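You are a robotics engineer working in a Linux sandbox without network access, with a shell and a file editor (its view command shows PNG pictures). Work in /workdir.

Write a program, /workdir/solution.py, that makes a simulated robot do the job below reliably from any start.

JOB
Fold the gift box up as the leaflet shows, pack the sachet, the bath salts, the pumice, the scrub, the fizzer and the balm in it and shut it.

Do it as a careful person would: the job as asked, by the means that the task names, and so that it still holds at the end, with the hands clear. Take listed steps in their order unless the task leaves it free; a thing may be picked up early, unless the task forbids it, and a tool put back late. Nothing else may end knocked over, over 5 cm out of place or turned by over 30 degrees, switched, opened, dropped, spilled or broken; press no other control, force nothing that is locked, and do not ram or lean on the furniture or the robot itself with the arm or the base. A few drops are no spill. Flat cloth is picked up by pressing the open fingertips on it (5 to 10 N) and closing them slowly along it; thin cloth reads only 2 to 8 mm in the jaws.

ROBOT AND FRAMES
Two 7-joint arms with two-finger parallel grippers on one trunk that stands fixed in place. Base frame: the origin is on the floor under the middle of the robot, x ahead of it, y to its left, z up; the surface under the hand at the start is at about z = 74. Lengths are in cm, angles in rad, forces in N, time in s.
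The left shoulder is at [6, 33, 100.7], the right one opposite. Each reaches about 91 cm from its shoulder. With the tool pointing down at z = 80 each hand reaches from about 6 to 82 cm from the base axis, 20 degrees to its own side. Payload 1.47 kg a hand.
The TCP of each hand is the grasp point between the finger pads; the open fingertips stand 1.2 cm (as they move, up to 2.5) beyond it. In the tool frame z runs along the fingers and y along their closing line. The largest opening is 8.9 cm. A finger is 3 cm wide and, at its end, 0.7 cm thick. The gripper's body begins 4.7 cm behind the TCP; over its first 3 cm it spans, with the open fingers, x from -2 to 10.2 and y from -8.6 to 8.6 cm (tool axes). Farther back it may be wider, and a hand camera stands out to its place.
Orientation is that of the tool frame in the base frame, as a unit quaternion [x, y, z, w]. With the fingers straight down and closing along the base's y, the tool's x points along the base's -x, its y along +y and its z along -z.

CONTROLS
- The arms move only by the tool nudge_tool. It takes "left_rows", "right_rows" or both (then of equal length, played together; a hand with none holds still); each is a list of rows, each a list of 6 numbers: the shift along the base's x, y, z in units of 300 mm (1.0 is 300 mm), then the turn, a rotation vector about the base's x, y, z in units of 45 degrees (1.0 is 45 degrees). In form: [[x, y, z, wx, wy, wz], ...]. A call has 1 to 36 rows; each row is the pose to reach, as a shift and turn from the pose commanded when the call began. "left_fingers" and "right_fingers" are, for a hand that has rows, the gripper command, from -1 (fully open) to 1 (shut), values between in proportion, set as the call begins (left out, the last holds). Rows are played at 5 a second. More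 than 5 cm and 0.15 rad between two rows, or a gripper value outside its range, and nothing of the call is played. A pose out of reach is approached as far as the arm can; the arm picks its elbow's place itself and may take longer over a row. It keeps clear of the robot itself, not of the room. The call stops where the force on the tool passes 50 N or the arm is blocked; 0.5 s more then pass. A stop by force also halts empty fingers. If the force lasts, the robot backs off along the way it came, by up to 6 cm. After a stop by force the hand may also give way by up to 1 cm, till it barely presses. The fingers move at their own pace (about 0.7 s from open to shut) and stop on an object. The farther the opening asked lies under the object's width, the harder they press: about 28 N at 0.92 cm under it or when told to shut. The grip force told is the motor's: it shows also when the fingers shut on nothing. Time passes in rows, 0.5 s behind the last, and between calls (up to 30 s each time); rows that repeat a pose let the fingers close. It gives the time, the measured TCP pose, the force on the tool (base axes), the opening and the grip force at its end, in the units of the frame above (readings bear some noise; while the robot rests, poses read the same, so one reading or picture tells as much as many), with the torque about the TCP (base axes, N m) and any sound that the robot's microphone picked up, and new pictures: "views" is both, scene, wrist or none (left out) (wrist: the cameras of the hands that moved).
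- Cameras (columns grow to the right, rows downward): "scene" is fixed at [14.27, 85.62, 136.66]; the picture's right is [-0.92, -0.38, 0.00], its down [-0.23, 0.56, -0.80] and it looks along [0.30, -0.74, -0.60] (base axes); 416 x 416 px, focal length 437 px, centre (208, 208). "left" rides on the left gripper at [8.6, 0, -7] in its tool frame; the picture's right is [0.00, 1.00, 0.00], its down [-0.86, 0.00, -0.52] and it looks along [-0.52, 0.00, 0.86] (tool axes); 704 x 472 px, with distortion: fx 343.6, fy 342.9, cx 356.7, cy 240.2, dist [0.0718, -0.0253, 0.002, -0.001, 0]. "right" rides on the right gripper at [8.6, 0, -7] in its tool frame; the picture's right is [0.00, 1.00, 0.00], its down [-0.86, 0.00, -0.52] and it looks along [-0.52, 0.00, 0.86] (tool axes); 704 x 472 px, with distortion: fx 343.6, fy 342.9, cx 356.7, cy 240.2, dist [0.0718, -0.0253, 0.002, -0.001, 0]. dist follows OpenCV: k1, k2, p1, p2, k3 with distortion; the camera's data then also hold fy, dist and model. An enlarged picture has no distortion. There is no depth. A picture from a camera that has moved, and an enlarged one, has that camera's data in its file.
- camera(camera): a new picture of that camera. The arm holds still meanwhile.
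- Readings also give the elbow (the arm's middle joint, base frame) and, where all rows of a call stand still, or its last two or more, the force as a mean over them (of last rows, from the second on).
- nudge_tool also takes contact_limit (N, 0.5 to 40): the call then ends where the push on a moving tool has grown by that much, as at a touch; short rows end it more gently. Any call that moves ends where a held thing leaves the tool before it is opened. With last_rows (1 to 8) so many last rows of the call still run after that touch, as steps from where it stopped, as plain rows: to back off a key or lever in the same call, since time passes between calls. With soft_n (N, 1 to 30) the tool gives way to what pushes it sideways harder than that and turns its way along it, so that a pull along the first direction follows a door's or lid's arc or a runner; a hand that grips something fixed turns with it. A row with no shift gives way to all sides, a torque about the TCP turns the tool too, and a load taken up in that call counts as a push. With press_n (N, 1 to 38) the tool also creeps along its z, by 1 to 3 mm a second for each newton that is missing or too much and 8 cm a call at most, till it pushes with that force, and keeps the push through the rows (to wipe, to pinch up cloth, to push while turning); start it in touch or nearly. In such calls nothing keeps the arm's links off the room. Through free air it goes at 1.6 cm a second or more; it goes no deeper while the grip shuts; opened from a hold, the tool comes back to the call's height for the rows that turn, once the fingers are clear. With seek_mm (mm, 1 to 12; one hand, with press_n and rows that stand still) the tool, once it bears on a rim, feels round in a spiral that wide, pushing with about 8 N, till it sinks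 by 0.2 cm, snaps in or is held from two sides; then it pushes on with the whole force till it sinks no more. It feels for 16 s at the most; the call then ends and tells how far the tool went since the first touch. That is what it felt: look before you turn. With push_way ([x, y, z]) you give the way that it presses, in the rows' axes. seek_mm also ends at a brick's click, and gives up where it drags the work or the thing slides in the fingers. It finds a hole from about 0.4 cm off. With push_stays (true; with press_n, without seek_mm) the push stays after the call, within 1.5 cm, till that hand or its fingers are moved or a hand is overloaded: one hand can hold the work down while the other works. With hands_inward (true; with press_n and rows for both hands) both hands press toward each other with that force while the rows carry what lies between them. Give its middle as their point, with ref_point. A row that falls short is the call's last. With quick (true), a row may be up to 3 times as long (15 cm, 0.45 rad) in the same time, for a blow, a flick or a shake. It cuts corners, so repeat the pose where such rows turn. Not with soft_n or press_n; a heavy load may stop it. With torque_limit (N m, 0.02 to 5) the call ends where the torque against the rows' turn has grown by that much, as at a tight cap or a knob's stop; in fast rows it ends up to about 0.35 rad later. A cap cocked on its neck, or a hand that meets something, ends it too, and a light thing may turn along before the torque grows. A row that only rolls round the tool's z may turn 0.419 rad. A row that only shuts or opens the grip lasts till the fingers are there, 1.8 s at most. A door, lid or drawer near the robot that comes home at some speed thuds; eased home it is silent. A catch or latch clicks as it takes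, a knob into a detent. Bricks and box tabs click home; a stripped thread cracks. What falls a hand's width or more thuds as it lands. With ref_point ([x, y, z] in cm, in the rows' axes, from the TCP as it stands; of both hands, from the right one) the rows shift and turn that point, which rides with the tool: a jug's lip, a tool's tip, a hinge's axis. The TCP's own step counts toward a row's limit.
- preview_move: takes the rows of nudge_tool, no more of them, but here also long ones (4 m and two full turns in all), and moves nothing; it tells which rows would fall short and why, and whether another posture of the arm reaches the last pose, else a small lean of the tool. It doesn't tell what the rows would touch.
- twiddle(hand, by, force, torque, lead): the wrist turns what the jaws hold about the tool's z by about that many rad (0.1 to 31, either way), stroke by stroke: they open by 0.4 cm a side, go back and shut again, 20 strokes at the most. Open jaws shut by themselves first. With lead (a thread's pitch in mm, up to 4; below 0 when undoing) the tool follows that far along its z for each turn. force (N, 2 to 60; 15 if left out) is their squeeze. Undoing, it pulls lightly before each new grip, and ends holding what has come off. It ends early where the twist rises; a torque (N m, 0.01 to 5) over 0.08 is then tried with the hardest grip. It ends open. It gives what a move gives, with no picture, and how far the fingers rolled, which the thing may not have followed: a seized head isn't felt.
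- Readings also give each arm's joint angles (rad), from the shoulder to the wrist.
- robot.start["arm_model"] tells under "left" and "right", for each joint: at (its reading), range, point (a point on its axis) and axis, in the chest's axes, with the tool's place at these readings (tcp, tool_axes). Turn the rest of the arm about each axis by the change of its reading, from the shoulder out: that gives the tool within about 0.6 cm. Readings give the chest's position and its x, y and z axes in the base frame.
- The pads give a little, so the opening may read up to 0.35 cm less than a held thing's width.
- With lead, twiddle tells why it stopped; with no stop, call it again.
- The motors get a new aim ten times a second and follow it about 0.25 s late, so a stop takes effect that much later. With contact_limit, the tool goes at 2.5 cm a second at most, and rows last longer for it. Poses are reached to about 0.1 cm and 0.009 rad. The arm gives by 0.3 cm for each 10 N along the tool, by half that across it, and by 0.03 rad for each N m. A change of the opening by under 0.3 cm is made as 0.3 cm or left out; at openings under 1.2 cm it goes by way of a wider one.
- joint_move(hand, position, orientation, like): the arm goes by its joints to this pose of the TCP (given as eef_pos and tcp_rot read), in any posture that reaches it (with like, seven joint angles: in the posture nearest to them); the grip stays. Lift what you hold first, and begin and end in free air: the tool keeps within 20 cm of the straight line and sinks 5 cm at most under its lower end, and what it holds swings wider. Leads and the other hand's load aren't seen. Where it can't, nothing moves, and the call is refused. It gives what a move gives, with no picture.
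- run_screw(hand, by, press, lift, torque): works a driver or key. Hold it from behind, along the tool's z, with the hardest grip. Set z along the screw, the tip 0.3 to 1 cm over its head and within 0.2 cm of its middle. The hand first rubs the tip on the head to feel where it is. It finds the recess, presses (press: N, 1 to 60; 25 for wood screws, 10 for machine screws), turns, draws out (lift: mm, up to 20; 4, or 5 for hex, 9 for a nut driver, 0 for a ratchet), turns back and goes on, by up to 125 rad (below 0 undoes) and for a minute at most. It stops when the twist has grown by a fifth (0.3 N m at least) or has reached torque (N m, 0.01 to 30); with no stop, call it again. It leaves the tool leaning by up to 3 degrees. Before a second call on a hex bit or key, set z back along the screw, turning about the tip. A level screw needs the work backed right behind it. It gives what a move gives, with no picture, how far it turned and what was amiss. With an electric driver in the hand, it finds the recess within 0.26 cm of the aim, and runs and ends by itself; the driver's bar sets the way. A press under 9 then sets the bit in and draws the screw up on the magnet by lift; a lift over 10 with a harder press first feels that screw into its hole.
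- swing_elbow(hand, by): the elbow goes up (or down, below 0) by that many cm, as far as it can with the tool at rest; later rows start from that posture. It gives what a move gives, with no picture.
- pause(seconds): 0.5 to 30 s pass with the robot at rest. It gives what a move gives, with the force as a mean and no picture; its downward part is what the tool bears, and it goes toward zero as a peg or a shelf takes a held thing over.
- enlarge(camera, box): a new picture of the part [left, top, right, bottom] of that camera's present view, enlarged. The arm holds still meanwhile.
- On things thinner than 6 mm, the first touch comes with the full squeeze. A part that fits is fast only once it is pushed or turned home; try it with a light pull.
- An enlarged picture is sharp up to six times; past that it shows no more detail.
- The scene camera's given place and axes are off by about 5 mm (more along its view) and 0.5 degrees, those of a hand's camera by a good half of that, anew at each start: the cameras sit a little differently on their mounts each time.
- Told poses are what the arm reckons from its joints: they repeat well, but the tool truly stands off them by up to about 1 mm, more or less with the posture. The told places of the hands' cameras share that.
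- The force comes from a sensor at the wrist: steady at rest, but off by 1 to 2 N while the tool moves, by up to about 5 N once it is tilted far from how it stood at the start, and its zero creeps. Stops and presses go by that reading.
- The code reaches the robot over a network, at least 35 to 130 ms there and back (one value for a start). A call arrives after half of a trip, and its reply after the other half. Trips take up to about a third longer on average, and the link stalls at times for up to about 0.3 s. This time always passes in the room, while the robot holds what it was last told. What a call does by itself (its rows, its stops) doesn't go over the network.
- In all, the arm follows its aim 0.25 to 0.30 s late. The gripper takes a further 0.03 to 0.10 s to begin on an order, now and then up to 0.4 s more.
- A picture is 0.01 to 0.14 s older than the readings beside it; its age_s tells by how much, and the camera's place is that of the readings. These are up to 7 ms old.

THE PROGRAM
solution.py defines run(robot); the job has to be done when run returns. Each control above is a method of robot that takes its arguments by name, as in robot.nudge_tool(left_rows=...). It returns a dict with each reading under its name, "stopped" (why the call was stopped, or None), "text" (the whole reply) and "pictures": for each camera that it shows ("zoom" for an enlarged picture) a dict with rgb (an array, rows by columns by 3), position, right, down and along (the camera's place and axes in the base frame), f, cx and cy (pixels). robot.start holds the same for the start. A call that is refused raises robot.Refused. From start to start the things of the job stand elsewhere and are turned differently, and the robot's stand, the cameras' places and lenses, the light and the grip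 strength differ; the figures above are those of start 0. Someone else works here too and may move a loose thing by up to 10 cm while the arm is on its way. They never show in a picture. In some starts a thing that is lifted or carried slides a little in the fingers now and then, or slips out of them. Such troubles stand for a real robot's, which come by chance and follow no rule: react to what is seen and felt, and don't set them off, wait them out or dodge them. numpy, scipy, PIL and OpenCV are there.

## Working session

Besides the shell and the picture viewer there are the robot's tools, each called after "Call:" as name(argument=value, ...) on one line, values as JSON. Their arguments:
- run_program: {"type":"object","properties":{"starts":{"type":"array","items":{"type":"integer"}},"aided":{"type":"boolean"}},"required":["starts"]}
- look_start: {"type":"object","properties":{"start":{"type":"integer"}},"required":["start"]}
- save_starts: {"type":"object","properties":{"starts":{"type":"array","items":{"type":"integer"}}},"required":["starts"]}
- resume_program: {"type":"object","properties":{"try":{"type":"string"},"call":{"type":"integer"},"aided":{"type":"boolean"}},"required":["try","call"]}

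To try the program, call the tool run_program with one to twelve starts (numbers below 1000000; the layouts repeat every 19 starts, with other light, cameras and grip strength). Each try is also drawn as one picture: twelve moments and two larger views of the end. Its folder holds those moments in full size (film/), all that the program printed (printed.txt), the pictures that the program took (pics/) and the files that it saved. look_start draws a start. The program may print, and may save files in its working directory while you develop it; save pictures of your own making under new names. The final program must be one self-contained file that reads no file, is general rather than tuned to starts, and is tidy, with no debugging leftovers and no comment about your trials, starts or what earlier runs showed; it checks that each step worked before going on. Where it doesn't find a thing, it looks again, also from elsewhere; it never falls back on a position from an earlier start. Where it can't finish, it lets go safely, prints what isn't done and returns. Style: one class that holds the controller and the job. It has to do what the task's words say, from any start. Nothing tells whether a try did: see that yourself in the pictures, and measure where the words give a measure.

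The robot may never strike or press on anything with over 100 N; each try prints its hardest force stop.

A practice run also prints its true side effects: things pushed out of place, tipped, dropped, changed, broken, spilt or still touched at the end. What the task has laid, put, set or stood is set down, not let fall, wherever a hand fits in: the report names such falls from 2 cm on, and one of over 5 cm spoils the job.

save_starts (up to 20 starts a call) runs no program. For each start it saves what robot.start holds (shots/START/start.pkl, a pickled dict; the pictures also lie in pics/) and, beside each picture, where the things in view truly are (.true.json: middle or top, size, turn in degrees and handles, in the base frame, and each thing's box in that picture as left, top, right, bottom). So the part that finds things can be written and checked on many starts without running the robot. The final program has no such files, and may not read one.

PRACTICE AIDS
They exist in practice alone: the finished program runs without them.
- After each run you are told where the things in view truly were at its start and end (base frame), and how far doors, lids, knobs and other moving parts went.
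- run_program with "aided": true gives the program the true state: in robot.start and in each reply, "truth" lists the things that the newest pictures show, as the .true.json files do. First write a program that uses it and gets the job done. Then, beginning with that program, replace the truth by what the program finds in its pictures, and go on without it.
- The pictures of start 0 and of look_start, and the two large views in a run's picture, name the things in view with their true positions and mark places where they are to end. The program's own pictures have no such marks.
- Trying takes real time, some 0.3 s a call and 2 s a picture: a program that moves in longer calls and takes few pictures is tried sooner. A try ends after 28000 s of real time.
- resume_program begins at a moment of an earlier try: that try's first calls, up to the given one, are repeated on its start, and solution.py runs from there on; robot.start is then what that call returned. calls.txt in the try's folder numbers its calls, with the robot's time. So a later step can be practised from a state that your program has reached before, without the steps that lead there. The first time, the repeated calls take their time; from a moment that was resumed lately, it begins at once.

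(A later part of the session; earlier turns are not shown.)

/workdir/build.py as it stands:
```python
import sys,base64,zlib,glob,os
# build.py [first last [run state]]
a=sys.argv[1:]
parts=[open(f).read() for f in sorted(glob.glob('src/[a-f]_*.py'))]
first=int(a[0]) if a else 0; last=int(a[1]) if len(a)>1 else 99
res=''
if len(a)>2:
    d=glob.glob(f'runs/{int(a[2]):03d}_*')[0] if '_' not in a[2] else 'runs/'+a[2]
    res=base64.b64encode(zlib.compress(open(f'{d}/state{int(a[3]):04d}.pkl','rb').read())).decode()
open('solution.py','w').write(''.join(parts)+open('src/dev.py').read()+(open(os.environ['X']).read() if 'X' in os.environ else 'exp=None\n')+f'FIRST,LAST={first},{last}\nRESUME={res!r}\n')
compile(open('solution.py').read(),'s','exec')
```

Call:
run_program(starts=[432,427,430,431,433,435,436])

```text
start 432: the program ran to its end; ended at 1395 s after 894 calls; force stops 0; side effects: none; picture: runs/103_start432/film.png
truly, at the start (base frame, cm): gift box middle [33.8, 13.2, 74.1], turned -10.0 degrees; sachet middle [26.6, -21.1, 75.6], turned 16.0 degrees; gift box inside top [33.9, 13.3, 74.3], turned -10.0 degrees; bath salts middle [38.7, -36.5, 75.7], turned 7.0 degrees; pumice middle [28.3, -29.7, 75.5], turned 12.0 degrees; scrub middle [30.3, -38.3, 75.6], turned 4.0 degrees; fizzer middle [35.1, -19.2, 75.6], turned 12.0 degrees; balm middle [36.9, -27.8, 75.4], turned 22.0 degrees; gift box right front ear middle [43.8, 0.5, 74.1], turned to -0.0 degrees (shut 90.0, open 0.0); gift box right side middle [45.7, 11.1, 74.1], turned to 0.0 degrees (shut 90.0, open 0.0); gift box leaflet middle [67.4, 9.1, 87.3], turned -96.0 degrees; gift box front wall middle [32.0, 2.7, 74.1], turned to -0.0 degrees (shut 90.0, open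 0.0); gift box wall top middle [31.5, 0.1, 74.1], turned to -0.0 degrees (shut 90.0, open 0.0); gift box inner wall middle [31.0, -2.6, 74.1], turned to 0.0 degrees (shut 90.0, open 0.0); gift box right back ear middle [47.5, 21.4, 74.1], turned to 0.0 degrees (shut 90.0, open 0.0); gift box back wall middle [35.7, 23.6, 74.1], turned to -0.0 degrees (shut 90.0, open 0.0)
truly, at the end (base frame, cm): gift box middle [41.2, 19.5, 74.1], turned 0.0 degrees; gift box inside top [41.2, 19.7, 74.3], turned 0.0 degrees; gift box wall top middle [41.1, 11.7, 79.0], turned to 80.1 degrees (shut 90.0, open 0.0); gift box right front ear middle [47.9, 11.6, 76.6], turned to 89.6 degrees (shut 90.0, open 0.0); gift box front wall middle [41.1, 11.3, 76.6], turned to 89.6 degrees (shut 90.0, open 0.0); gift box lid flap middle [41.1, 12.4, 77.0], turned to 87.3 degrees (shut 90.0, open 0.0); gift box inner wall middle [41.1, 12.0, 76.7], turned to 100.3 degrees (shut 90.0, open 0.0); gift box leaflet middle [67.4, 9.1, 87.3], turned -96.0 degrees; gift box lid middle [41.2, 20.1, 78.9], turned to 91.2 degrees (shut 90.0, open 0.0); gift box right lid wing middle [50.0, 19.7, 77.1], turned to 100.8 degrees (shut 90.0, open 0.0); gift box right side middle [50.9, 19.5, 76.6], turned to 89.1 degrees (shut 90.0, open 0.0); gift box left lid wing middle [32.4, 19.9, 77.1], turned to 101.3 degrees (shut 90.0, open 0.0); gift box left side middle [31.6, 19.6, 76.6], turned to 90.6 degrees (shut 90.0, open 0.0); gift box right back ear middle [48.2, 27.3, 76.6], turned to 89.5 degrees (shut 90.0, open 0.0); gift box back wall middle [41.2, 27.7, 76.6], turned to 88.8 degrees (shut 90.0, open 0.0); pink toiletry tray middle [32.6, -28.8, 74.6], turned 12.0 degrees
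truly, parts that move: gift box right front ear turns from 90 (shut) to 0 (open) degrees: -0 at the start, -27.9 to 145.9 on the way, 89.6 at the end; gift box right side turns from 90 (shut) to 0 (open) degrees: 0 at the start, 0 to 146.5 on the way, 89.1 at the end; gift box front wall turns from 90 (shut) to 0 (open) degrees: -0 at the start, -0 to 91.1 on the way, 89.6 at the end; gift box wall top turns from 90 (shut) to 0 (open) degrees: -0 at the start, -0 to 96.9 on the way, 80.1 at the end; gift box inner wall turns from 90 (shut) to 0 (open) degrees: 0 at the start, 0 to 124.5 on the way, 100.3 at the end; gift box right back ear turns from 90 (shut) to 0 (open) degrees: 0 at the start, -27.9 to 144.6 on the way, 89.5 at the end; gift box back wall turns from 90 (shut) to 0 (open) degrees: -0 at the start, -0 to 90.6 on the way, 88.8 at the end; gift box lid turns from 90 (shut) to 0 (open) degrees: 0 at the start, 0 to 91.2 on the way, 91.2 at the end
the near wall: the edge of the near wall slipped off the pad
packing the scrub: stopped in row 7 (right hand): the held thing left the tool; the commanded pose is now the measured one
The box is folded, packed and shut.

start 427: the program ran to its end; ended at 1102 s after 710 calls; force stops 0; side effects: none; picture: runs/103_start427/film.png
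truly, at the start (base frame, cm): gift box middle [52.3, 18.1, 74.1], turned 7.0 degrees; sachet middle [51.5, -19.3, 75.6], turned 84.0 degrees; gift box inside top [52.2, 18.3, 74.3], turned 7.0 degrees; bath salts middle [70.3, -13.8, 75.7], turned 75.0 degrees; pumice middle [60.2, -20.9, 75.5], turned 80.0 degrees; scrub middle [68.9, -22.3, 75.6], turned 72.0 degrees; fizzer middle [53.0, -10.7, 75.6], turned 80.0 degrees; balm middle [61.6, -12.2, 75.4], turned 90.0 degrees; gift box left side middle [40.3, 16.6, 74.1], turned to 0.0 degrees (shut 90.0, open 0.0); gift box left front ear middle [41.6, 6.0, 74.1], turned to -0.0 degrees (shut 90.0, open 0.0); gift box front wall middle [53.6, 7.6, 74.1], turned to -0.0 degrees (shut 90.0, open 0.0); gift box wall top middle [53.9, 4.9, 74.1], turned to -0.0 degrees (shut 90.0, open 0.0); pink toiletry tray middle [60.9, -16.6, 74.6], turned 80.0 degrees; gift box left back ear middle [39.0, 27.1, 74.1], turned to 0.0 degrees (shut 90.0, open 0.0); gift box inner wall middle [54.2, 2.2, 74.1], turned to 0.0 degrees (shut 90.0, open 0.0); gift box back wall middle [51.0, 28.6, 74.1], turned to -0.0 degrees (shut 90.0, open 0.0)
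truly, at the end (base frame, cm): gift box middle [43.1, 18.7, 74.1], turned 0.0 degrees; gift box inside top [43.1, 18.9, 74.3], turned 0.0 degrees; gift box wall top middle [43.1, 10.9, 79.0], turned to 81.7 degrees (shut 90.0, open 0.0); gift box right front ear middle [49.8, 10.8, 76.6], turned to 89.6 degrees (shut 90.0, open 0.0); gift box front wall middle [43.1, 10.5, 76.6], turned to 89.6 degrees (shut 90.0, open 0.0); gift box lid flap middle [43.1, 11.6, 76.9], turned to 87.0 degrees (shut 90.0, open 0.0); gift box inner wall middle [43.1, 11.2, 76.7], turned to 98.8 degrees (shut 90.0, open 0.0); gift box lid middle [43.1, 19.3, 78.9], turned to 91.5 degrees (shut 90.0, open 0.0); gift box right lid wing middle [52.0, 18.9, 77.1], turned to 101.0 degrees (shut 90.0, open 0.0); gift box right side middle [52.8, 18.6, 76.6], turned to 89.2 degrees (shut 90.0, open 0.0); pink toiletry tray middle [60.9, -16.6, 74.6], turned 80.0 degrees; gift box left lid wing middle [34.3, 19.1, 77.1], turned to 100.9 degrees (shut 90.0, open 0.0); gift box left side middle [33.5, 18.8, 76.6], turned to 91.2 degrees (shut 90.0, open 0.0); gift box right back ear middle [50.2, 26.5, 76.6], turned to 89.5 degrees (shut 90.0, open 0.0); gift box back wall middle [43.2, 26.9, 76.6], turned to 88.7 degrees (shut 90.0, open 0.0); gift box leaflet middle [80.7, 18.3, 87.3], turned -88.0 degrees
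truly, parts that move: gift box left side turns from 90 (shut) to 0 (open) degrees: 0 at the start, 0 to 157 on the way, 91.2 at the end; gift box left front ear turns from 90 (shut) to 0 (open) degrees: -0 at the start, -66.3 to 148.6 on the way, 89.6 at the end; gift box front wall turns from 90 (shut) to 0 (open) degrees: -0 at the start, -0 to 90.6 on the way, 89.6 at the end; gift box wall top turns from 90 (shut) to 0 (open) degrees: -0 at the start, -0 to 98.9 on the way, 81.7 at the end; gift box left back ear turns from 90 (shut) to 0 (open) degrees: 0 at the start, -66.3 to 147.5 on the way, 89.5 at the end; gift box inner wall turns from 90 (shut) to 0 (open) degrees: 0 at the start, 0 to 109.5 on the way, 98.8 at the end; gift box back wall turns from 90 (shut) to 0 (open) degrees: -0 at the start, -0 to 90.6 on the way, 88.7 at the end; gift box lid turns from 90 (shut) to 0 (open) degrees: 0 at the start, 0 to 91.5 on the way, 91.5 at the end
packing the fizzer: stopped in row 10 (right hand): the held thing left the tool; the commanded pose is now the measured one
The box is folded, packed and shut.

start 430: the program ran to its end; ended at 1097 s after 660 calls; force stops 0; side effects: none; picture: runs/103_start430/film.png
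truly, at the start (base frame, cm): gift box middle [46.7, 19.7, 74.1], turned 5.0 degrees; sachet middle [30.1, -23.6, 75.6], turned 75.0 degrees; gift box inside top [46.7, 19.9, 74.3], turned 5.0 degrees; bath salts middle [49.5, -21.4, 75.7], turned 66.0 degrees; pumice middle [38.3, -26.7, 75.5], turned 71.0 degrees; scrub middle [46.7, -29.5, 75.6], turned 63.0 degrees; fizzer middle [33.0, -15.4, 75.6], turned 71.0 degrees; balm middle [41.3, -18.4, 75.4], turned 81.0 degrees; pink toiletry tray middle [39.8, -22.6, 74.6], turned 71.0 degrees; gift box inner wall middle [48.1, 3.7, 74.1], turned to -0.0 degrees (shut 90.0, open 0.0); gift box wall top middle [47.8, 6.4, 74.1], turned to -0.0 degrees (shut 90.0, open 0.0); gift box front wall middle [47.6, 9.1, 74.1], turned to -0.0 degrees (shut 90.0, open 0.0); gift box left front ear middle [35.6, 7.9, 74.1], turned to -0.0 degrees (shut 90.0, open 0.0); gift box leaflet middle [72.8, 9.5, 87.3], turned -85.0 degrees; gift box right front ear middle [59.6, 10.0, 74.1], turned to -0.0 degrees (shut 90.0, open 0.0); gift box left side middle [34.7, 18.6, 74.1], turned to 0.0 degrees (shut 90.0, open 0.0)
truly, at the end (base frame, cm): gift box middle [43.1, 18.5, 74.1], turned 0.0 degrees; gift box inside top [43.1, 18.7, 74.3], turned 0.0 degrees; gift box wall top middle [43.1, 10.7, 79.0], turned to 81.7 degrees (shut 90.0, open 0.0); gift box right front ear middle [49.8, 10.7, 76.6], turned to 89.6 degrees (shut 90.0, open 0.0); gift box front wall middle [43.1, 10.3, 76.6], turned to 89.5 degrees (shut 90.0, open 0.0); gift box lid flap middle [43.1, 11.4, 77.0], turned to 87.1 degrees (shut 90.0, open 0.0); gift box inner wall middle [43.1, 11.0, 76.7], turned to 98.8 degrees (shut 90.0, open 0.0); gift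 box lid middle [43.1, 19.1, 78.9], turned to 91.4 degrees (shut 90.0, open 0.0); gift box right lid wing middle [51.9, 18.8, 77.1], turned to 101.0 degrees (shut 90.0, open 0.0); gift box right side middle [52.8, 18.5, 76.6], turned to 89.2 degrees (shut 90.0, open 0.0); gift box leaflet middle [72.8, 9.5, 87.3], turned -85.0 degrees; gift box left lid wing middle [34.2, 18.8, 77.1], turned to 101.0 degrees (shut 90.0, open 0.0); gift box left side middle [33.4, 18.5, 76.6], turned to 90.2 degrees (shut 90.0, open 0.0); pink toiletry tray middle [39.8, -22.6, 74.6], turned 71.0 degrees; gift box right back ear middle [50.1, 26.4, 76.6], turned to 89.5 degrees (shut 90.0, open 0.0); gift box back wall middle [43.1, 26.7, 76.6], turned to 88.6 degrees (shut 90.0, open 0.0)
truly, parts that move: gift box inner wall turns from 90 (shut) to 0 (open) degrees: -0 at the start, -0 to 109.9 on the way, 98.8 at the end; gift box wall top turns from 90 (shut) to 0 (open) degrees: -0 at the start, -0 to 98.7 on the way, 81.7 at the end; gift box front wall turns from 90 (shut) to 0 (open) degrees: -0 at the start, -0 to 90.5 on the way, 89.5 at the end; gift box left front ear turns from 90 (shut) to 0 (open) degrees: -0 at the start, -60.7 to 147.6 on the way, 89.6 at the end; gift box right front ear turns from 90 (shut) to 0 (open) degrees: -0 at the start, -27.9 to 146.1 on the way, 89.6 at the end; gift box left side turns from 90 (shut) to 0 (open) degrees: 0 at the start, 0 to 155.2 on the way, 90.2 at the end; gift box lid turns from 90 (shut) to 0 (open) degrees: 0 at the start, 0 to 91.4 on the way, 91.4 at the end; gift box back wall turns from 90 (shut) to 0 (open) degrees: -0 at the start, -0 to 90.6 on the way, 88.6 at the end
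The box is folded, packed and shut.

start 431: the program ran to its end; ended at 1108 s after 736 calls; force stops 0; side effects: none; picture: runs/103_start431/film.png
truly, at the start (base frame, cm): gift box middle [53.7, 25.8, 74.1], turned -23.0 degrees; sachet middle [57.9, -7.2, 75.6], turned -8.0 degrees; gift box inside top [53.7, 26.0, 74.3], turned -23.0 degrees; bath salts middle [62.7, -26.2, 75.7], turned -17.0 degrees; pumice middle [55.9, -15.8, 75.5], turned -12.0 degrees; scrub middle [54.2, -24.4, 75.6], turned -20.0 degrees; fizzer middle [66.5, -9.0, 75.6], turned -12.0 degrees; balm middle [64.6, -17.6, 75.4], turned -2.0 degrees; gift box inner wall middle [47.5, 11.0, 74.1], turned to -0.0 degrees (shut 90.0, open 0.0); gift box wall top middle [48.5, 13.5, 74.1], turned to -0.0 degrees (shut 90.0, open 0.0); gift box front wall middle [49.6, 16.0, 74.1], turned to -0.0 degrees (shut 90.0, open 0.0); gift box left front ear middle [38.4, 20.5, 74.1], turned to -0.0 degrees (shut 90.0, open 0.0); gift box right front ear middle [60.6, 11.2, 74.1], turned to -0.0 degrees (shut 90.0, open 0.0); gift box left side middle [42.5, 30.5, 74.1], turned to 0.0 degrees (shut 90.0, open 0.0); gift box right side middle [64.8, 21.1, 74.1], turned to 0.0 degrees (shut 90.0, open 0.0); gift box back wall middle [57.7, 35.6, 74.1], turned to -0.0 degrees (shut 90.0, open 0.0)
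truly, at the end (base frame, cm): gift box middle [48.2, 14.6, 74.1], turned -6.0 degrees; gift box inside top [48.2, 14.8, 74.3], turned -6.0 degrees; gift box wall top middle [47.4, 6.8, 79.0], turned to 85.1 degrees (shut 90.0, open 0.0); gift box right front ear middle [54.1, 6.1, 76.6], turned to 89.6 degrees (shut 90.0, open 0.0); gift box front wall middle [47.3, 6.5, 76.6], turned to 89.5 degrees (shut 90.0, open 0.0); gift box lid flap middle [47.4, 7.5, 76.9], turned to 87.8 degrees (shut 90.0, open 0.0); gift box inner wall middle [47.4, 7.1, 76.6], turned to 95.4 degrees (shut 90.0, open 0.0); pink toiletry tray middle [60.2, -16.7, 74.6], turned -12.0 degrees; gift box right lid wing middle [57.0, 14.0, 77.1], turned to 101.4 degrees (shut 90.0, open 0.0); gift box right side middle [57.8, 13.6, 76.6], turned to 89.2 degrees (shut 90.0, open 0.0); gift box lid middle [48.2, 15.2, 78.9], turned to 90.8 degrees (shut 90.0, open 0.0); gift box left lid wing middle [39.4, 15.8, 77.1], turned to 100.9 degrees (shut 90.0, open 0.0); gift box left side middle [38.6, 15.6, 76.6], turned to 90.3 degrees (shut 90.0, open 0.0); gift box right back ear middle [55.9, 21.7, 76.6], turned to 89.5 degrees (shut 90.0, open 0.0); gift box back wall middle [49.0, 22.8, 76.6], turned to 89.4 degrees (shut 90.0, open 0.0); gift box leaflet middle [86.9, 19.2, 87.3], turned -97.0 degrees
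truly, parts that move: gift box inner wall turns from 90 (shut) to 0 (open) degrees: -0 at the start, -0 to 108.9 on the way, 95.4 at the end; gift box wall top turns from 90 (shut) to 0 (open) degrees: -0 at the start, -0 to 97.9 on the way, 85.1 at the end; gift box front wall turns from 90 (shut) to 0 (open) degrees: -0 at the start, -0 to 90.5 on the way, 89.5 at the end; gift box left front ear turns from 90 (shut) to 0 (open) degrees: -0 at the start, -58.6 to 149 on the way, 89.6 at the end; gift box right front ear turns from 90 (shut) to 0 (open) degrees: -0 at the start, -27.9 to 144.1 on the way, 89.6 at the end; gift box left side turns from 90 (shut) to 0 (open) degrees: 0 at the start, 0 to 154.6 on the way, 90.3 at the end; gift box right side turns from 90 (shut) to 0 (open) degrees: 0 at the start, 0 to 146.7 on the way, 89.2 at the end; gift box back wall turns from 90 (shut) to 0 (open) degrees: -0 at the start, -0 to 90.6 on the way, 89.4 at the end
packing the scrub: the jaws have missed it
The box is folded, packed and shut.

start 433: the program ran to its end; ended at 1010 s after 645 calls; force stops 0; side effects: none; picture: runs/103_start433/film.png
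truly, at the start (base frame, cm): gift box middle [52.5, 15.0, 74.1], turned 14.0 degrees; sachet middle [43.9, -18.4, 75.6], turned 67.0 degrees; gift box inside top [52.5, 15.2, 74.3], turned 14.0 degrees; bath salts middle [63.4, -18.7, 75.7], turned 58.0 degrees; pumice middle [51.6, -22.5, 75.5], turned 63.0 degrees; scrub middle [59.5, -26.4, 75.6], turned 55.0 degrees; fizzer middle [47.8, -10.6, 75.6], turned 63.0 degrees; balm middle [55.6, -14.7, 75.4], turned 73.0 degrees; gift box left side middle [40.8, 12.1, 74.1], turned to 0.0 degrees (shut 90.0, open 0.0); gift box left front ear middle [43.5, 1.7, 74.1], turned to -0.0 degrees (shut 90.0, open 0.0); gift box left back ear middle [38.3, 22.3, 74.1], turned to 0.0 degrees (shut 90.0, open 0.0); gift box front wall middle [55.1, 4.8, 74.1], turned to -0.0 degrees (shut 90.0, open 0.0); gift box back wall middle [50.0, 25.3, 74.1], turned to -0.0 degrees (shut 90.0, open 0.0); gift box wall top middle [55.8, 2.1, 74.1], turned to -0.0 degrees (shut 90.0, open 0.0); gift box inner wall middle [56.4, -0.5, 74.1], turned to 0.0 degrees (shut 90.0, open 0.0); gift box right side middle [64.2, 18.0, 74.1], turned to 0.0 degrees (shut 90.0, open 0.0)
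truly, at the end (base frame, cm): gift box middle [43.2, 18.6, 74.1], turned 0.0 degrees; gift box inside top [43.2, 18.8, 74.3], turned 0.0 degrees; gift box wall top middle [43.1, 10.8, 79.0], turned to 82.7 degrees (shut 90.0, open 0.0); gift box right front ear middle [49.9, 10.8, 76.6], turned to 89.6 degrees (shut 90.0, open 0.0); gift box front wall middle [43.1, 10.4, 76.6], turned to 89.5 degrees (shut 90.0, open 0.0); gift box lid flap middle [43.1, 11.5, 76.9], turned to 87.4 degrees (shut 90.0, open 0.0); gift box inner wall middle [43.1, 11.1, 76.7], turned to 97.7 degrees (shut 90.0, open 0.0); gift box lid middle [43.2, 19.2, 78.9], turned to 91.3 degrees (shut 90.0, open 0.0); gift box right lid wing middle [52.0, 18.9, 77.1], turned to 101.0 degrees (shut 90.0, open 0.0); gift box right side middle [52.8, 18.6, 76.6], turned to 89.2 degrees (shut 90.0, open 0.0); pink toiletry tray middle [53.6, -18.6, 74.6], turned 63.0 degrees; gift box left side middle [33.5, 18.6, 76.6], turned to 90.0 degrees (shut 90.0, open 0.0); gift box right back ear middle [50.2, 26.4, 76.6], turned to 89.5 degrees (shut 90.0, open 0.0); gift box back wall middle [43.2, 26.8, 76.6], turned to 88.8 degrees (shut 90.0, open 0.0); gift box leaflet middle [82.9, 11.7, 87.3], turned -88.0 degrees
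truly, parts that move: gift box left side turns from 90 (shut) to 0 (open) degrees: 0 at the start, 0 to 151.9 on the way, 90 at the end; gift box left front ear turns from 90 (shut) to 0 (open) degrees: -0 at the start, -49.1 to 147.9 on the way, 89.6 at the end; gift box left back ear turns from 90 (shut) to 0 (open) degrees: 0 at the start, -49.1 to 147 on the way, 89.5 at the end; gift box front wall turns from 90 (shut) to 0 (open) degrees: -0 at the start, -0 to 90.6 on the way, 89.5 at the end; gift box back wall turns from 90 (shut) to 0 (open) degrees: -0 at the start, -0 to 90.6 on the way, 88.8 at the end; gift box wall top turns from 90 (shut) to 0 (open) degrees: -0 at the start, -0 to 98.6 on the way, 82.7 at the end; gift box inner wall turns from 90 (shut) to 0 (open) degrees: 0 at the start, 0 to 108 on the way, 97.7 at the end; gift box right side turns from 90 (shut) to 0 (open) degrees: 0 at the start, 0 to 145.3 on the way, 89.2 at the end
The box is folded, packed and shut.

start 435: the program ran to its end; ended at 1036 s after 661 calls; force stops 0; side effects: none; picture: runs/103_start435/film.png
truly, at the start (base frame, cm): gift box middle [42.9, 12.2, 74.1], turned 18.0 degrees; sachet middle [34.7, -20.5, 75.6], turned 13.0 degrees; gift box inside top [42.8, 12.4, 74.3], turned 18.0 degrees; bath salts middle [45.8, -36.6, 75.7], turned 4.0 degrees; pumice middle [35.9, -29.2, 75.5], turned 9.0 degrees; scrub middle [37.3, -37.9, 75.6], turned 1.0 degrees; fizzer middle [43.3, -19.2, 75.6], turned 9.0 degrees; balm middle [44.6, -27.9, 75.4], turned 19.0 degrees; gift box front wall middle [46.1, 2.1, 74.1], turned to -0.0 degrees (shut 90.0, open 0.0); gift box wall top middle [46.9, -0.5, 74.1], turned to -0.0 degrees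 (shut 90.0, open 0.0); gift box inner wall middle [47.7, -3.0, 74.1], turned to 0.0 degrees (shut 90.0, open 0.0); gift box right front ear middle [57.6, 5.6, 74.1], turned to -0.0 degrees (shut 90.0, open 0.0); gift box left front ear middle [34.6, -1.7, 74.1], turned to -0.0 degrees (shut 90.0, open 0.0); gift box right side middle [54.4, 15.9, 74.1], turned to 0.0 degrees (shut 90.0, open 0.0); gift box left side middle [31.4, 8.5, 74.1], turned to 0.0 degrees (shut 90.0, open 0.0); gift box back wall middle [39.7, 22.3, 74.1], turned to -0.0 degrees (shut 90.0, open 0.0)
truly, at the end (base frame, cm): gift box middle [43.2, 18.6, 74.1], turned 0.0 degrees; gift box inside top [43.2, 18.7, 74.3], turned 0.0 degrees; gift box wall top middle [43.2, 10.7, 79.0], turned to 81.5 degrees (shut 90.0, open 0.0); gift box right front ear middle [49.9, 10.7, 76.6], turned to 89.6 degrees (shut 90.0, open 0.0); gift box front wall middle [43.2, 10.4, 76.6], turned to 89.5 degrees (shut 90.0, open 0.0); gift box lid flap middle [43.2, 11.4, 76.9], turned to 88.1 degrees (shut 90.0, open 0.0); gift box inner wall middle [43.2, 11.0, 76.7], turned to 98.9 degrees (shut 90.0, open 0.0); gift box lid middle [43.2, 19.1, 78.9], turned to 90.6 degrees (shut 90.0, open 0.0); gift box right lid wing middle [52.0, 18.8, 77.1], turned to 101.0 degrees (shut 90.0, open 0.0); gift box right side middle [52.9, 18.6, 76.6], turned to 89.1 degrees (shut 90.0, open 0.0); gift box leaflet middle [73.4, -3.0, 87.3], turned -98.0 degrees; gift box left lid wing middle [34.3, 18.8, 77.1], turned to 101.2 degrees (shut 90.0, open 0.0); gift box left side middle [33.5, 18.6, 76.6], turned to 89.9 degrees (shut 90.0, open 0.0); gift box right back ear middle [50.2, 26.4, 76.6], turned to 89.5 degrees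 (shut 90.0, open 0.0); gift box back wall middle [43.2, 26.7, 76.6], turned to 89.5 degrees (shut 90.0, open 0.0); pink toiletry tray middle [40.2, -28.6, 74.6], turned 9.0 degrees
truly, parts that move: gift box front wall turns from 90 (shut) to 0 (open) degrees: -0 at the start, -0 to 90.5 on the way, 89.5 at the end; gift box wall top turns from 90 (shut) to 0 (open) degrees: -0 at the start, -0 to 98 on the way, 81.5 at the end; gift box inner wall turns from 90 (shut) to 0 (open) degrees: 0 at the start, 0 to 109.9 on the way, 98.9 at the end; gift box right front ear turns from 90 (shut) to 0 (open) degrees: -0 at the start, -27.8 to 144.9 on the way, 89.6 at the end; gift box left front ear turns from 90 (shut) to 0 (open) degrees: -0 at the start, -60.2 to 146.6 on the way, 89.6 at the end; gift box right side turns from 90 (shut) to 0 (open) degrees: 0 at the start, 0 to 146.1 on the way, 89.1 at the end; gift box left side turns from 90 (shut) to 0 (open) degrees: 0 at the start, 0 to 155.1 on the way, 89.9 at the end; gift box back wall turns from 90 (shut) to 0 (open) degrees: -0 at the start, -0 to 90.6 on the way, 89.5 at the end
The box is folded, packed and shut.

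start 436: the program ran to its end; ended at 371 s after 269 calls; force stops 0; side effects: none; picture: runs/103_start436/film.png
truly, at the start (base frame, cm): gift box middle [42.1, 22.1, 74.1], turned 5.0 degrees; sachet middle [61.7, -12.1, 75.6], turned -85.0 degrees; gift box inside top [42.1, 22.3, 74.3], turned 5.0 degrees; bath salts middle [44.2, -20.8, 75.7], turned -94.0 degrees; pumice middle [52.9, -12.0, 75.5], turned -89.0 degrees; scrub middle [44.1, -12.2, 75.6], turned -97.0 degrees; fizzer middle [61.8, -20.8, 75.6], turned -89.0 degrees; balm middle [53.0, -20.8, 75.4], turned -79.0 degrees; gift box front wall middle [43.1, 11.6, 74.1], turned to -0.0 degrees (shut 90.0, open 0.0); gift box right side middle [54.1, 23.2, 74.1], turned to 0.0 degrees (shut 90.0, open 0.0); gift box wall top middle [43.3, 8.9, 74.1], turned to -0.0 degrees (shut 90.0, open 0.0); gift box right front ear middle [55.1, 12.5, 74.1], turned to -0.0 degrees (shut 90.0, open 0.0); gift box back wall middle [41.1, 32.7, 74.1], turned to -0.0 degrees (shut 90.0, open 0.0); gift box inner wall middle [43.6, 6.2, 74.1], turned to 0.0 degrees (shut 90.0, open 0.0); gift box left side middle [30.1, 21.0, 74.1], turned to 0.0 degrees (shut 90.0, open 0.0); gift box right back ear middle [53.1, 33.7, 74.1], turned to 0.0 degrees (shut 90.0, open 0.0)
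truly, at the end (base frame, cm): gift box middle [43.8, 23.0, 74.2], turned 1.0 degrees; sachet middle [61.7, -12.1, 75.6], turned -85.0 degrees; gift box inside top [43.8, 23.1, 74.3], turned 1.0 degrees; bath salts middle [44.2, -20.8, 75.7], turned -94.0 degrees; pumice middle [52.9, -12.0, 75.5], turned -89.0 degrees; scrub middle [44.1, -12.2, 75.6], turned -97.0 degrees; fizzer middle [61.8, -20.8, 75.6], turned -89.0 degrees; balm middle [53.0, -20.8, 75.4], turned -79.0 degrees; gift box inner wall middle [44.2, 7.0, 74.2], turned to -0.0 degrees (shut 90.0, open 0.0); gift box wall top middle [44.2, 9.7, 74.2], turned to 0.1 degrees (shut 90.0, open 0.0); gift box right front ear middle [56.1, 12.5, 74.2], turned to 0.1 degrees (shut 90.0, open 0.0); gift box back wall middle [43.6, 33.5, 74.2], turned to -0.0 degrees (shut 90.0, open 0.0); gift box front wall middle [44.1, 12.4, 74.2], turned to 0.0 degrees (shut 90.0, open 0.0); gift box lid middle [43.3, 43.6, 74.1], turned to 0.0 degrees (shut 90.0, open 0.0); gift box left back ear middle [31.5, 33.2, 74.2], turned to 0.0 degrees (shut 90.0, open 0.0); gift box left lid wing middle [32.3, 43.6, 74.2], turned to 0.0 degrees (shut 90.0, open 0.0)
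truly, parts that move: gift box front wall turns from 90 (shut) to 0 (open) degrees: -0 at the start, -0 to 0.1 on the way, 0 at the end; gift box right side turns from 90 (shut) to 0 (open) degrees: 0 at the start, 0 to 0 on the way, 0 at the end; gift box wall top turns from 90 (shut) to 0 (open) degrees: -0 at the start, -0 to 0.1 on the way, 0.1 at the end; gift box right front ear turns from 90 (shut) to 0 (open) degrees: -0 at the start, -0 to 0.1 on the way, 0.1 at the end; gift box back wall turns from 90 (shut) to 0 (open) degrees: -0 at the start, -0 to -0 on the way, -0 at the end; gift box inner wall turns from 90 (shut) to 0 (open) degrees: 0 at the start, 0 to 0 on the way, -0 at the end; gift box left side turns from 90 (shut) to 0 (open) degrees: 0 at the start, 0 to 14.2 on the way, 0.2 at the end; gift box right back ear turns from 90 (shut) to 0 (open) degrees: 0 at the start, 0 to 0.1 on the way, 0.1 at the end
the near wall: the edge of the near wall slipped off the pad
the near wall: the edge of the near wall slipped off the pad
the near wall: the edge of the near wall slipped off the pad
the near wall: the edge of the near wall slipped off the pad
the near wall: the edge of the near wall slipped off the pad
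Stopped, since the near wall has failed. Not done: the side walls, the ears, the front wall, the back wall, the wings and the flap, packing, shutting the lid
```

View /workdir/runs/103_start436/film.png

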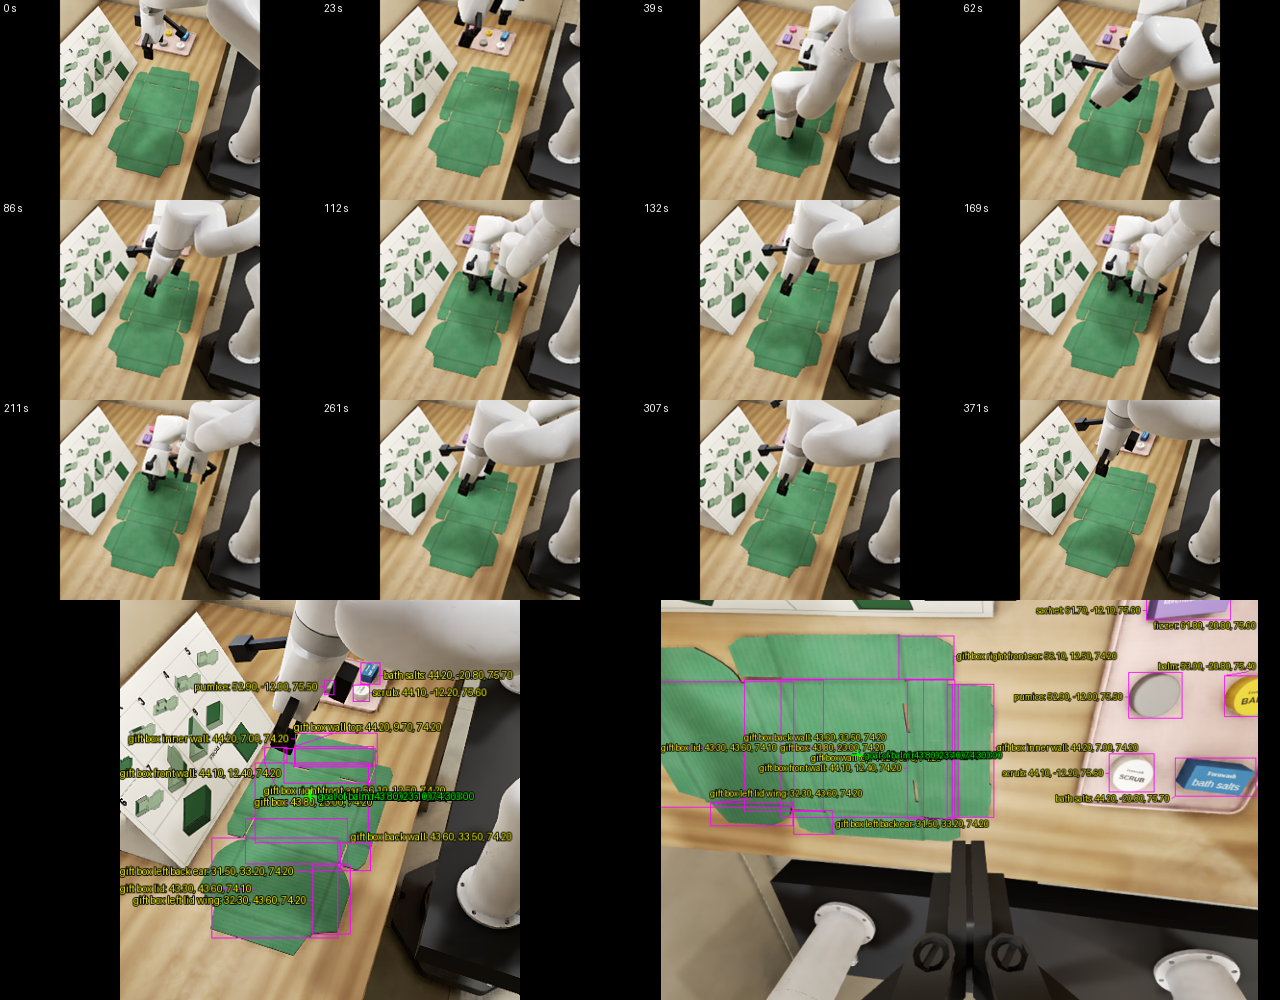

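```bash
cd /workdir && ls runs/103_start436 runs/103_start436/pics | head -80; awk '{printf "%s:%s:%s ",$1,$2,substr($4,1,5)}' runs/103_start436/calls.txt | head -c 3000
```

```text
runs/103_start436:
calls.txt
film
film.png
pics
printed.txt
solution.py

runs/103_start436/pics:
000_left.json
000_left.png
000_right.json
000_right.png
000_scene.json
000_scene.png
004_right.json
004_right.png
007_left.json
007_left.png
009_left.json
009_left.png
011_left.json
011_left.png
014_left.json
014_left.png
023_right.json
023_right.png
031_left.json
031_left.png
050_right.json
050_right.png
055_right.json
055_right.png
063_right.json
063_right.png
067_left.json
067_left.png
072_left.json
072_left.png
077_left.json
077_left.png
084_right.json
084_right.png
097_left.json
097_left.png
108_left.json
108_left.png
124_left.json
124_left.png
125_right.json
125_right.png
132_right.json
132_right.png
145_left.json
145_left.png
154_left.json
154_left.png
170_left.json
170_left.png
171_right.json
171_right.png
178_right.json
178_right.png
190_left.json
190_left.png
199_left.json
199_left.png
215_left.json
215_left.png
216_right.json
216_right.png
222_right.json
222_right.png
234_left.json
234_left.png
243_left.json
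243_left.png
259_left.json
259_left.png
260_right.json
1:5.5:joint 2:9.5:joint 3:9.5:camer 4:10.6:nudge 5:10.7:camer 6:12.7:nudge 7:12.8:camer 8:14.4:nudge 9:14.5:camer 10:16.1:nudge 11:16.3:camer 12:21.1:nudge 13:22.7:nudge 14:23.9:swing 15:25.7:nudge 16:27.3:nudge 17:28.3:nudge 18:28.4:camer 19:30.3:nudge 20:31.7:nudge 21:33.5:nudge 22:34.3:nudge 23:36.4:nudge 24:37.4:nudge 25:37.4:camer 26:39.3:nudge 27:40.7:nudge 28:42.6:nudge 29:44.2:nudge 30:45.4:nudge 31:47.0:nudge 32:48.2:nudge 33:49.0:nudge 34:50.7:nudge 35:51.7:nudge 36:52.5:nudge 37:53.9:nudge 38:55.3:nudge 39:56.4:nudge 40:56.4:camer 41:57.3:nudge 42:58.5:nudge 43:59.9:nudge 44:60.9:nudge 45:60.9:camer 46:61.8:nudge 47:63.3:nudge 48:64.7:nudge 49:66.1:nudge 50:67.1:nudge 51:67.2:camer 52:68.0:nudge 53:69.5:nudge 54:70.5:nudge 55:70.6:camer 56:71.5:nudge 57:74.5:nudge 58:75.5:nudge 59:75.6:camer 60:76.4:nudge 61:79.4:nudge 62:80.5:nudge 63:80.5:camer 64:81.8:nudge 65:83.2:nudge 66:84.6:nudge 67:86.0:nudge 68:87.0:nudge 69:87.1:camer 70:89.0:nudge 71:90.4:nudge 72:92.2:nudge 73:93.8:nudge 74:97.1:nudge 75:98.2:nudge 76:99.9:joint 77:100.7:nudge 78:101.5:nudge 79:103.0:nudge 80:103.0:camer 81:104.9:nudge 82:105.9:nudge 83:107.3:nudge 84:109.6:nudge 85:112.2:nudge 86:117.2:nudge 87:118.8:nudge 88:118.8:camer 89:120.2:nudge 90:121.8:nudge 91:122.8:nudge 92:124.4:nudge 93:125.7:nudge 94:126.5:nudge 95:130.3:nudge 96:131.3:nudge 97:132.5:nudge 98:133.9:nudge 99:135.3:nudge 100:136.7:nudge 101:137.7:nudge 102:137.8:camer 103:137.9:camer 104:139.4:nudge 105:140.8:nudge 106:142.3:nudge 107:143.8:nudge 108:144.8:nudge 109:144.9:camer 110:146.8:nudge 111:148.2:nudge 112:150.0:nudge 113:151.6:nudge 114:154.8:nudge 115:155.8:nudge 116:156.8:joint 117:157.7:nudge 118:158.5:nudge 119:159.9:nudge 120:160.0:camer 121:161.8:nudge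 122:162.9:nudge 123:164.3:nudge 124:166.5:nudge 125:169.1:nudge 126:174.1:nudge 127:175.6:nudge 128:175.6:camer 129:177.0:nudge 130:178.6:nudge 131:179.6:nudge 132:181.2:nudge 133:182.4:nudge 134:183.3:nudge 135:186.3:nudge 136:188.1:nudge 137:189.1:nudge 138:190.5:nudge 139:191.9:nudge 140:193.3:nudge 141:194.3:nudge 142:194.4:camer 143:194.5:camer 144:196.1:nudge 145:197.5:nudge 146:199.0:nudge 147:200.4:nudge 148:201.4:nudge 149:201.5:camer 150:203.4:nudge 151:204.8:nudge 152:206.6:nudge 153:208.2:nudge 154:211.2:nudge 155:212.2:nudge 156:213.1:joint 157:213.9:nudge 158:214.7:nudge 159:216.2:nudge 160:216.2:camer 161:218.1:nudge 162:219.1:nudge 163:220.6:nudge 164:222.8:nudge 165:225.6:nudge 166:230.6:nudge 167:232.0:nudge 168:232.1:camer 169:233.4:nudge 170:235.0:nudge 171:236.0:nudge 172:237.6:nudge 173:238.9:nudge 174:239.7:nudge 175:243.5:nudge 176:244.5:nudge 177:245.5:nudge 178:246.9:nudge 179:248.4:nudge 180:249.9:nudge 181:250.9:nudge 182:251.0:camer 183:251.1:camer 184:252.5:nudge 185:254.1:nudge 186:255.5:nudge 187:257.1:nudge 188:258.1:nudge 189:258.1:camer 190:260.0:nudge 191:261.5:nudge 192:263.3:nudge 193:264.9:nudge 194:267.9:nudge 195:268.9:nudge 196:269.8:joint 197:270.6:nudge 198:271.4:nudge 199:272.8:nudge 200
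```

```bash
cd /workdir && python3 build.py 0 2
```

```text
(no output)
```

Call:
run_program(starts=[436], aided=true)

```text
start 436: the program ran to its end; ended at 343 s after 227 calls; force stops 0; side effects: none; picture: runs/104_start436/film.png
truly, at the start (base frame, cm): gift box middle [42.1, 22.1, 74.1], turned 5.0 degrees; sachet middle [61.7, -12.1, 75.6], turned -85.0 degrees; gift box inside top [42.1, 22.3, 74.3], turned 5.0 degrees; bath salts middle [44.2, -20.8, 75.7], turned -94.0 degrees; pumice middle [52.9, -12.0, 75.5], turned -89.0 degrees; scrub middle [44.1, -12.2, 75.6], turned -97.0 degrees; fizzer middle [61.8, -20.8, 75.6], turned -89.0 degrees; balm middle [53.0, -20.8, 75.4], turned -79.0 degrees; gift box front wall middle [43.1, 11.6, 74.1], turned to -0.0 degrees (shut 90.0, open 0.0); gift box right side middle [54.1, 23.2, 74.1], turned to 0.0 degrees (shut 90.0, open 0.0); gift box wall top middle [43.3, 8.9, 74.1], turned to -0.0 degrees (shut 90.0, open 0.0); gift box right front ear middle [55.1, 12.5, 74.1], turned to -0.0 degrees (shut 90.0, open 0.0); gift box back wall middle [41.1, 32.7, 74.1], turned to -0.0 degrees (shut 90.0, open 0.0); gift box inner wall middle [43.6, 6.2, 74.1], turned to 0.0 degrees (shut 90.0, open 0.0); gift box left side middle [30.1, 21.0, 74.1], turned to 0.0 degrees (shut 90.0, open 0.0); gift box right back ear middle [53.1, 33.7, 74.1], turned to 0.0 degrees (shut 90.0, open 0.0)
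truly, at the end (base frame, cm): gift box middle [43.6, 22.9, 74.2], turned 3.0 degrees; sachet middle [61.7, -12.1, 75.6], turned -85.0 degrees; gift box inside top [43.6, 23.0, 74.3], turned 3.0 degrees; bath salts middle [44.2, -20.8, 75.7], turned -94.0 degrees; pumice middle [52.9, -12.0, 75.5], turned -89.0 degrees; scrub middle [44.1, -12.2, 75.6], turned -97.0 degrees; gift box right front ear middle [54.8, 12.7, 76.4], turned to -12.4 degrees (shut 90.0, open 0.0); gift box inner wall middle [44.4, 6.9, 74.2], turned to -0.0 degrees (shut 90.0, open 0.0); gift box wall top middle [44.2, 9.6, 74.2], turned to 0.1 degrees (shut 90.0, open 0.0); gift box back wall middle [43.1, 33.4, 74.2], turned to 0.0 degrees (shut 90.0, open 0.0); gift box left back ear middle [31.8, 32.5, 76.4], turned to -30.5 degrees (shut 90.0, open 0.0); gift box front wall middle [44.1, 12.3, 74.2], turned to 0.0 degrees (shut 90.0, open 0.0); gift box right back ear middle [53.7, 33.9, 76.4], turned to -12.4 degrees (shut 90.0, open 0.0); gift box lid middle [42.6, 43.5, 74.2], turned to -0.0 degrees (shut 90.0, open 0.0); gift box left side middle [33.7, 22.4, 76.5], turned to 83.1 degrees (shut 90.0, open 0.0); gift box right side middle [53.7, 23.4, 76.5], turned to 79.2 degrees (shut 90.0, open 0.0)
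truly, parts that move: gift box front wall turns from 90 (shut) to 0 (open) degrees: -0 at the start, -0 to 0.1 on the way, 0 at the end; gift box right side turns from 90 (shut) to 0 (open) degrees: 0 at the start, 0 to 146.5 on the way, 79.2 at the end; gift box wall top turns from 90 (shut) to 0 (open) degrees: -0 at the start, -0 to 0.1 on the way, 0.1 at the end; gift box right front ear turns from 90 (shut) to 0 (open) degrees: -0 at the start, -27.9 to 0.1 on the way, -12.4 at the end; gift box back wall turns from 90 (shut) to 0 (open) degrees: -0 at the start, -0 to -0 on the way, 0 at the end; gift box inner wall turns from 90 (shut) to 0 (open) degrees: 0 at the start, 0 to 0 on the way, -0 at the end; gift box left side turns from 90 (shut) to 0 (open) degrees: 0 at the start, 0 to 154.3 on the way, 83.1 at the end; gift box right back ear turns from 90 (shut) to 0 (open) degrees: 0 at the start, -27.9 to 0 on the way, -12.4 at the end
the near wall: the edge of the near wall slipped off the pad
the near wall: the edge of the near wall slipped off the pad
done 227 342.9
```

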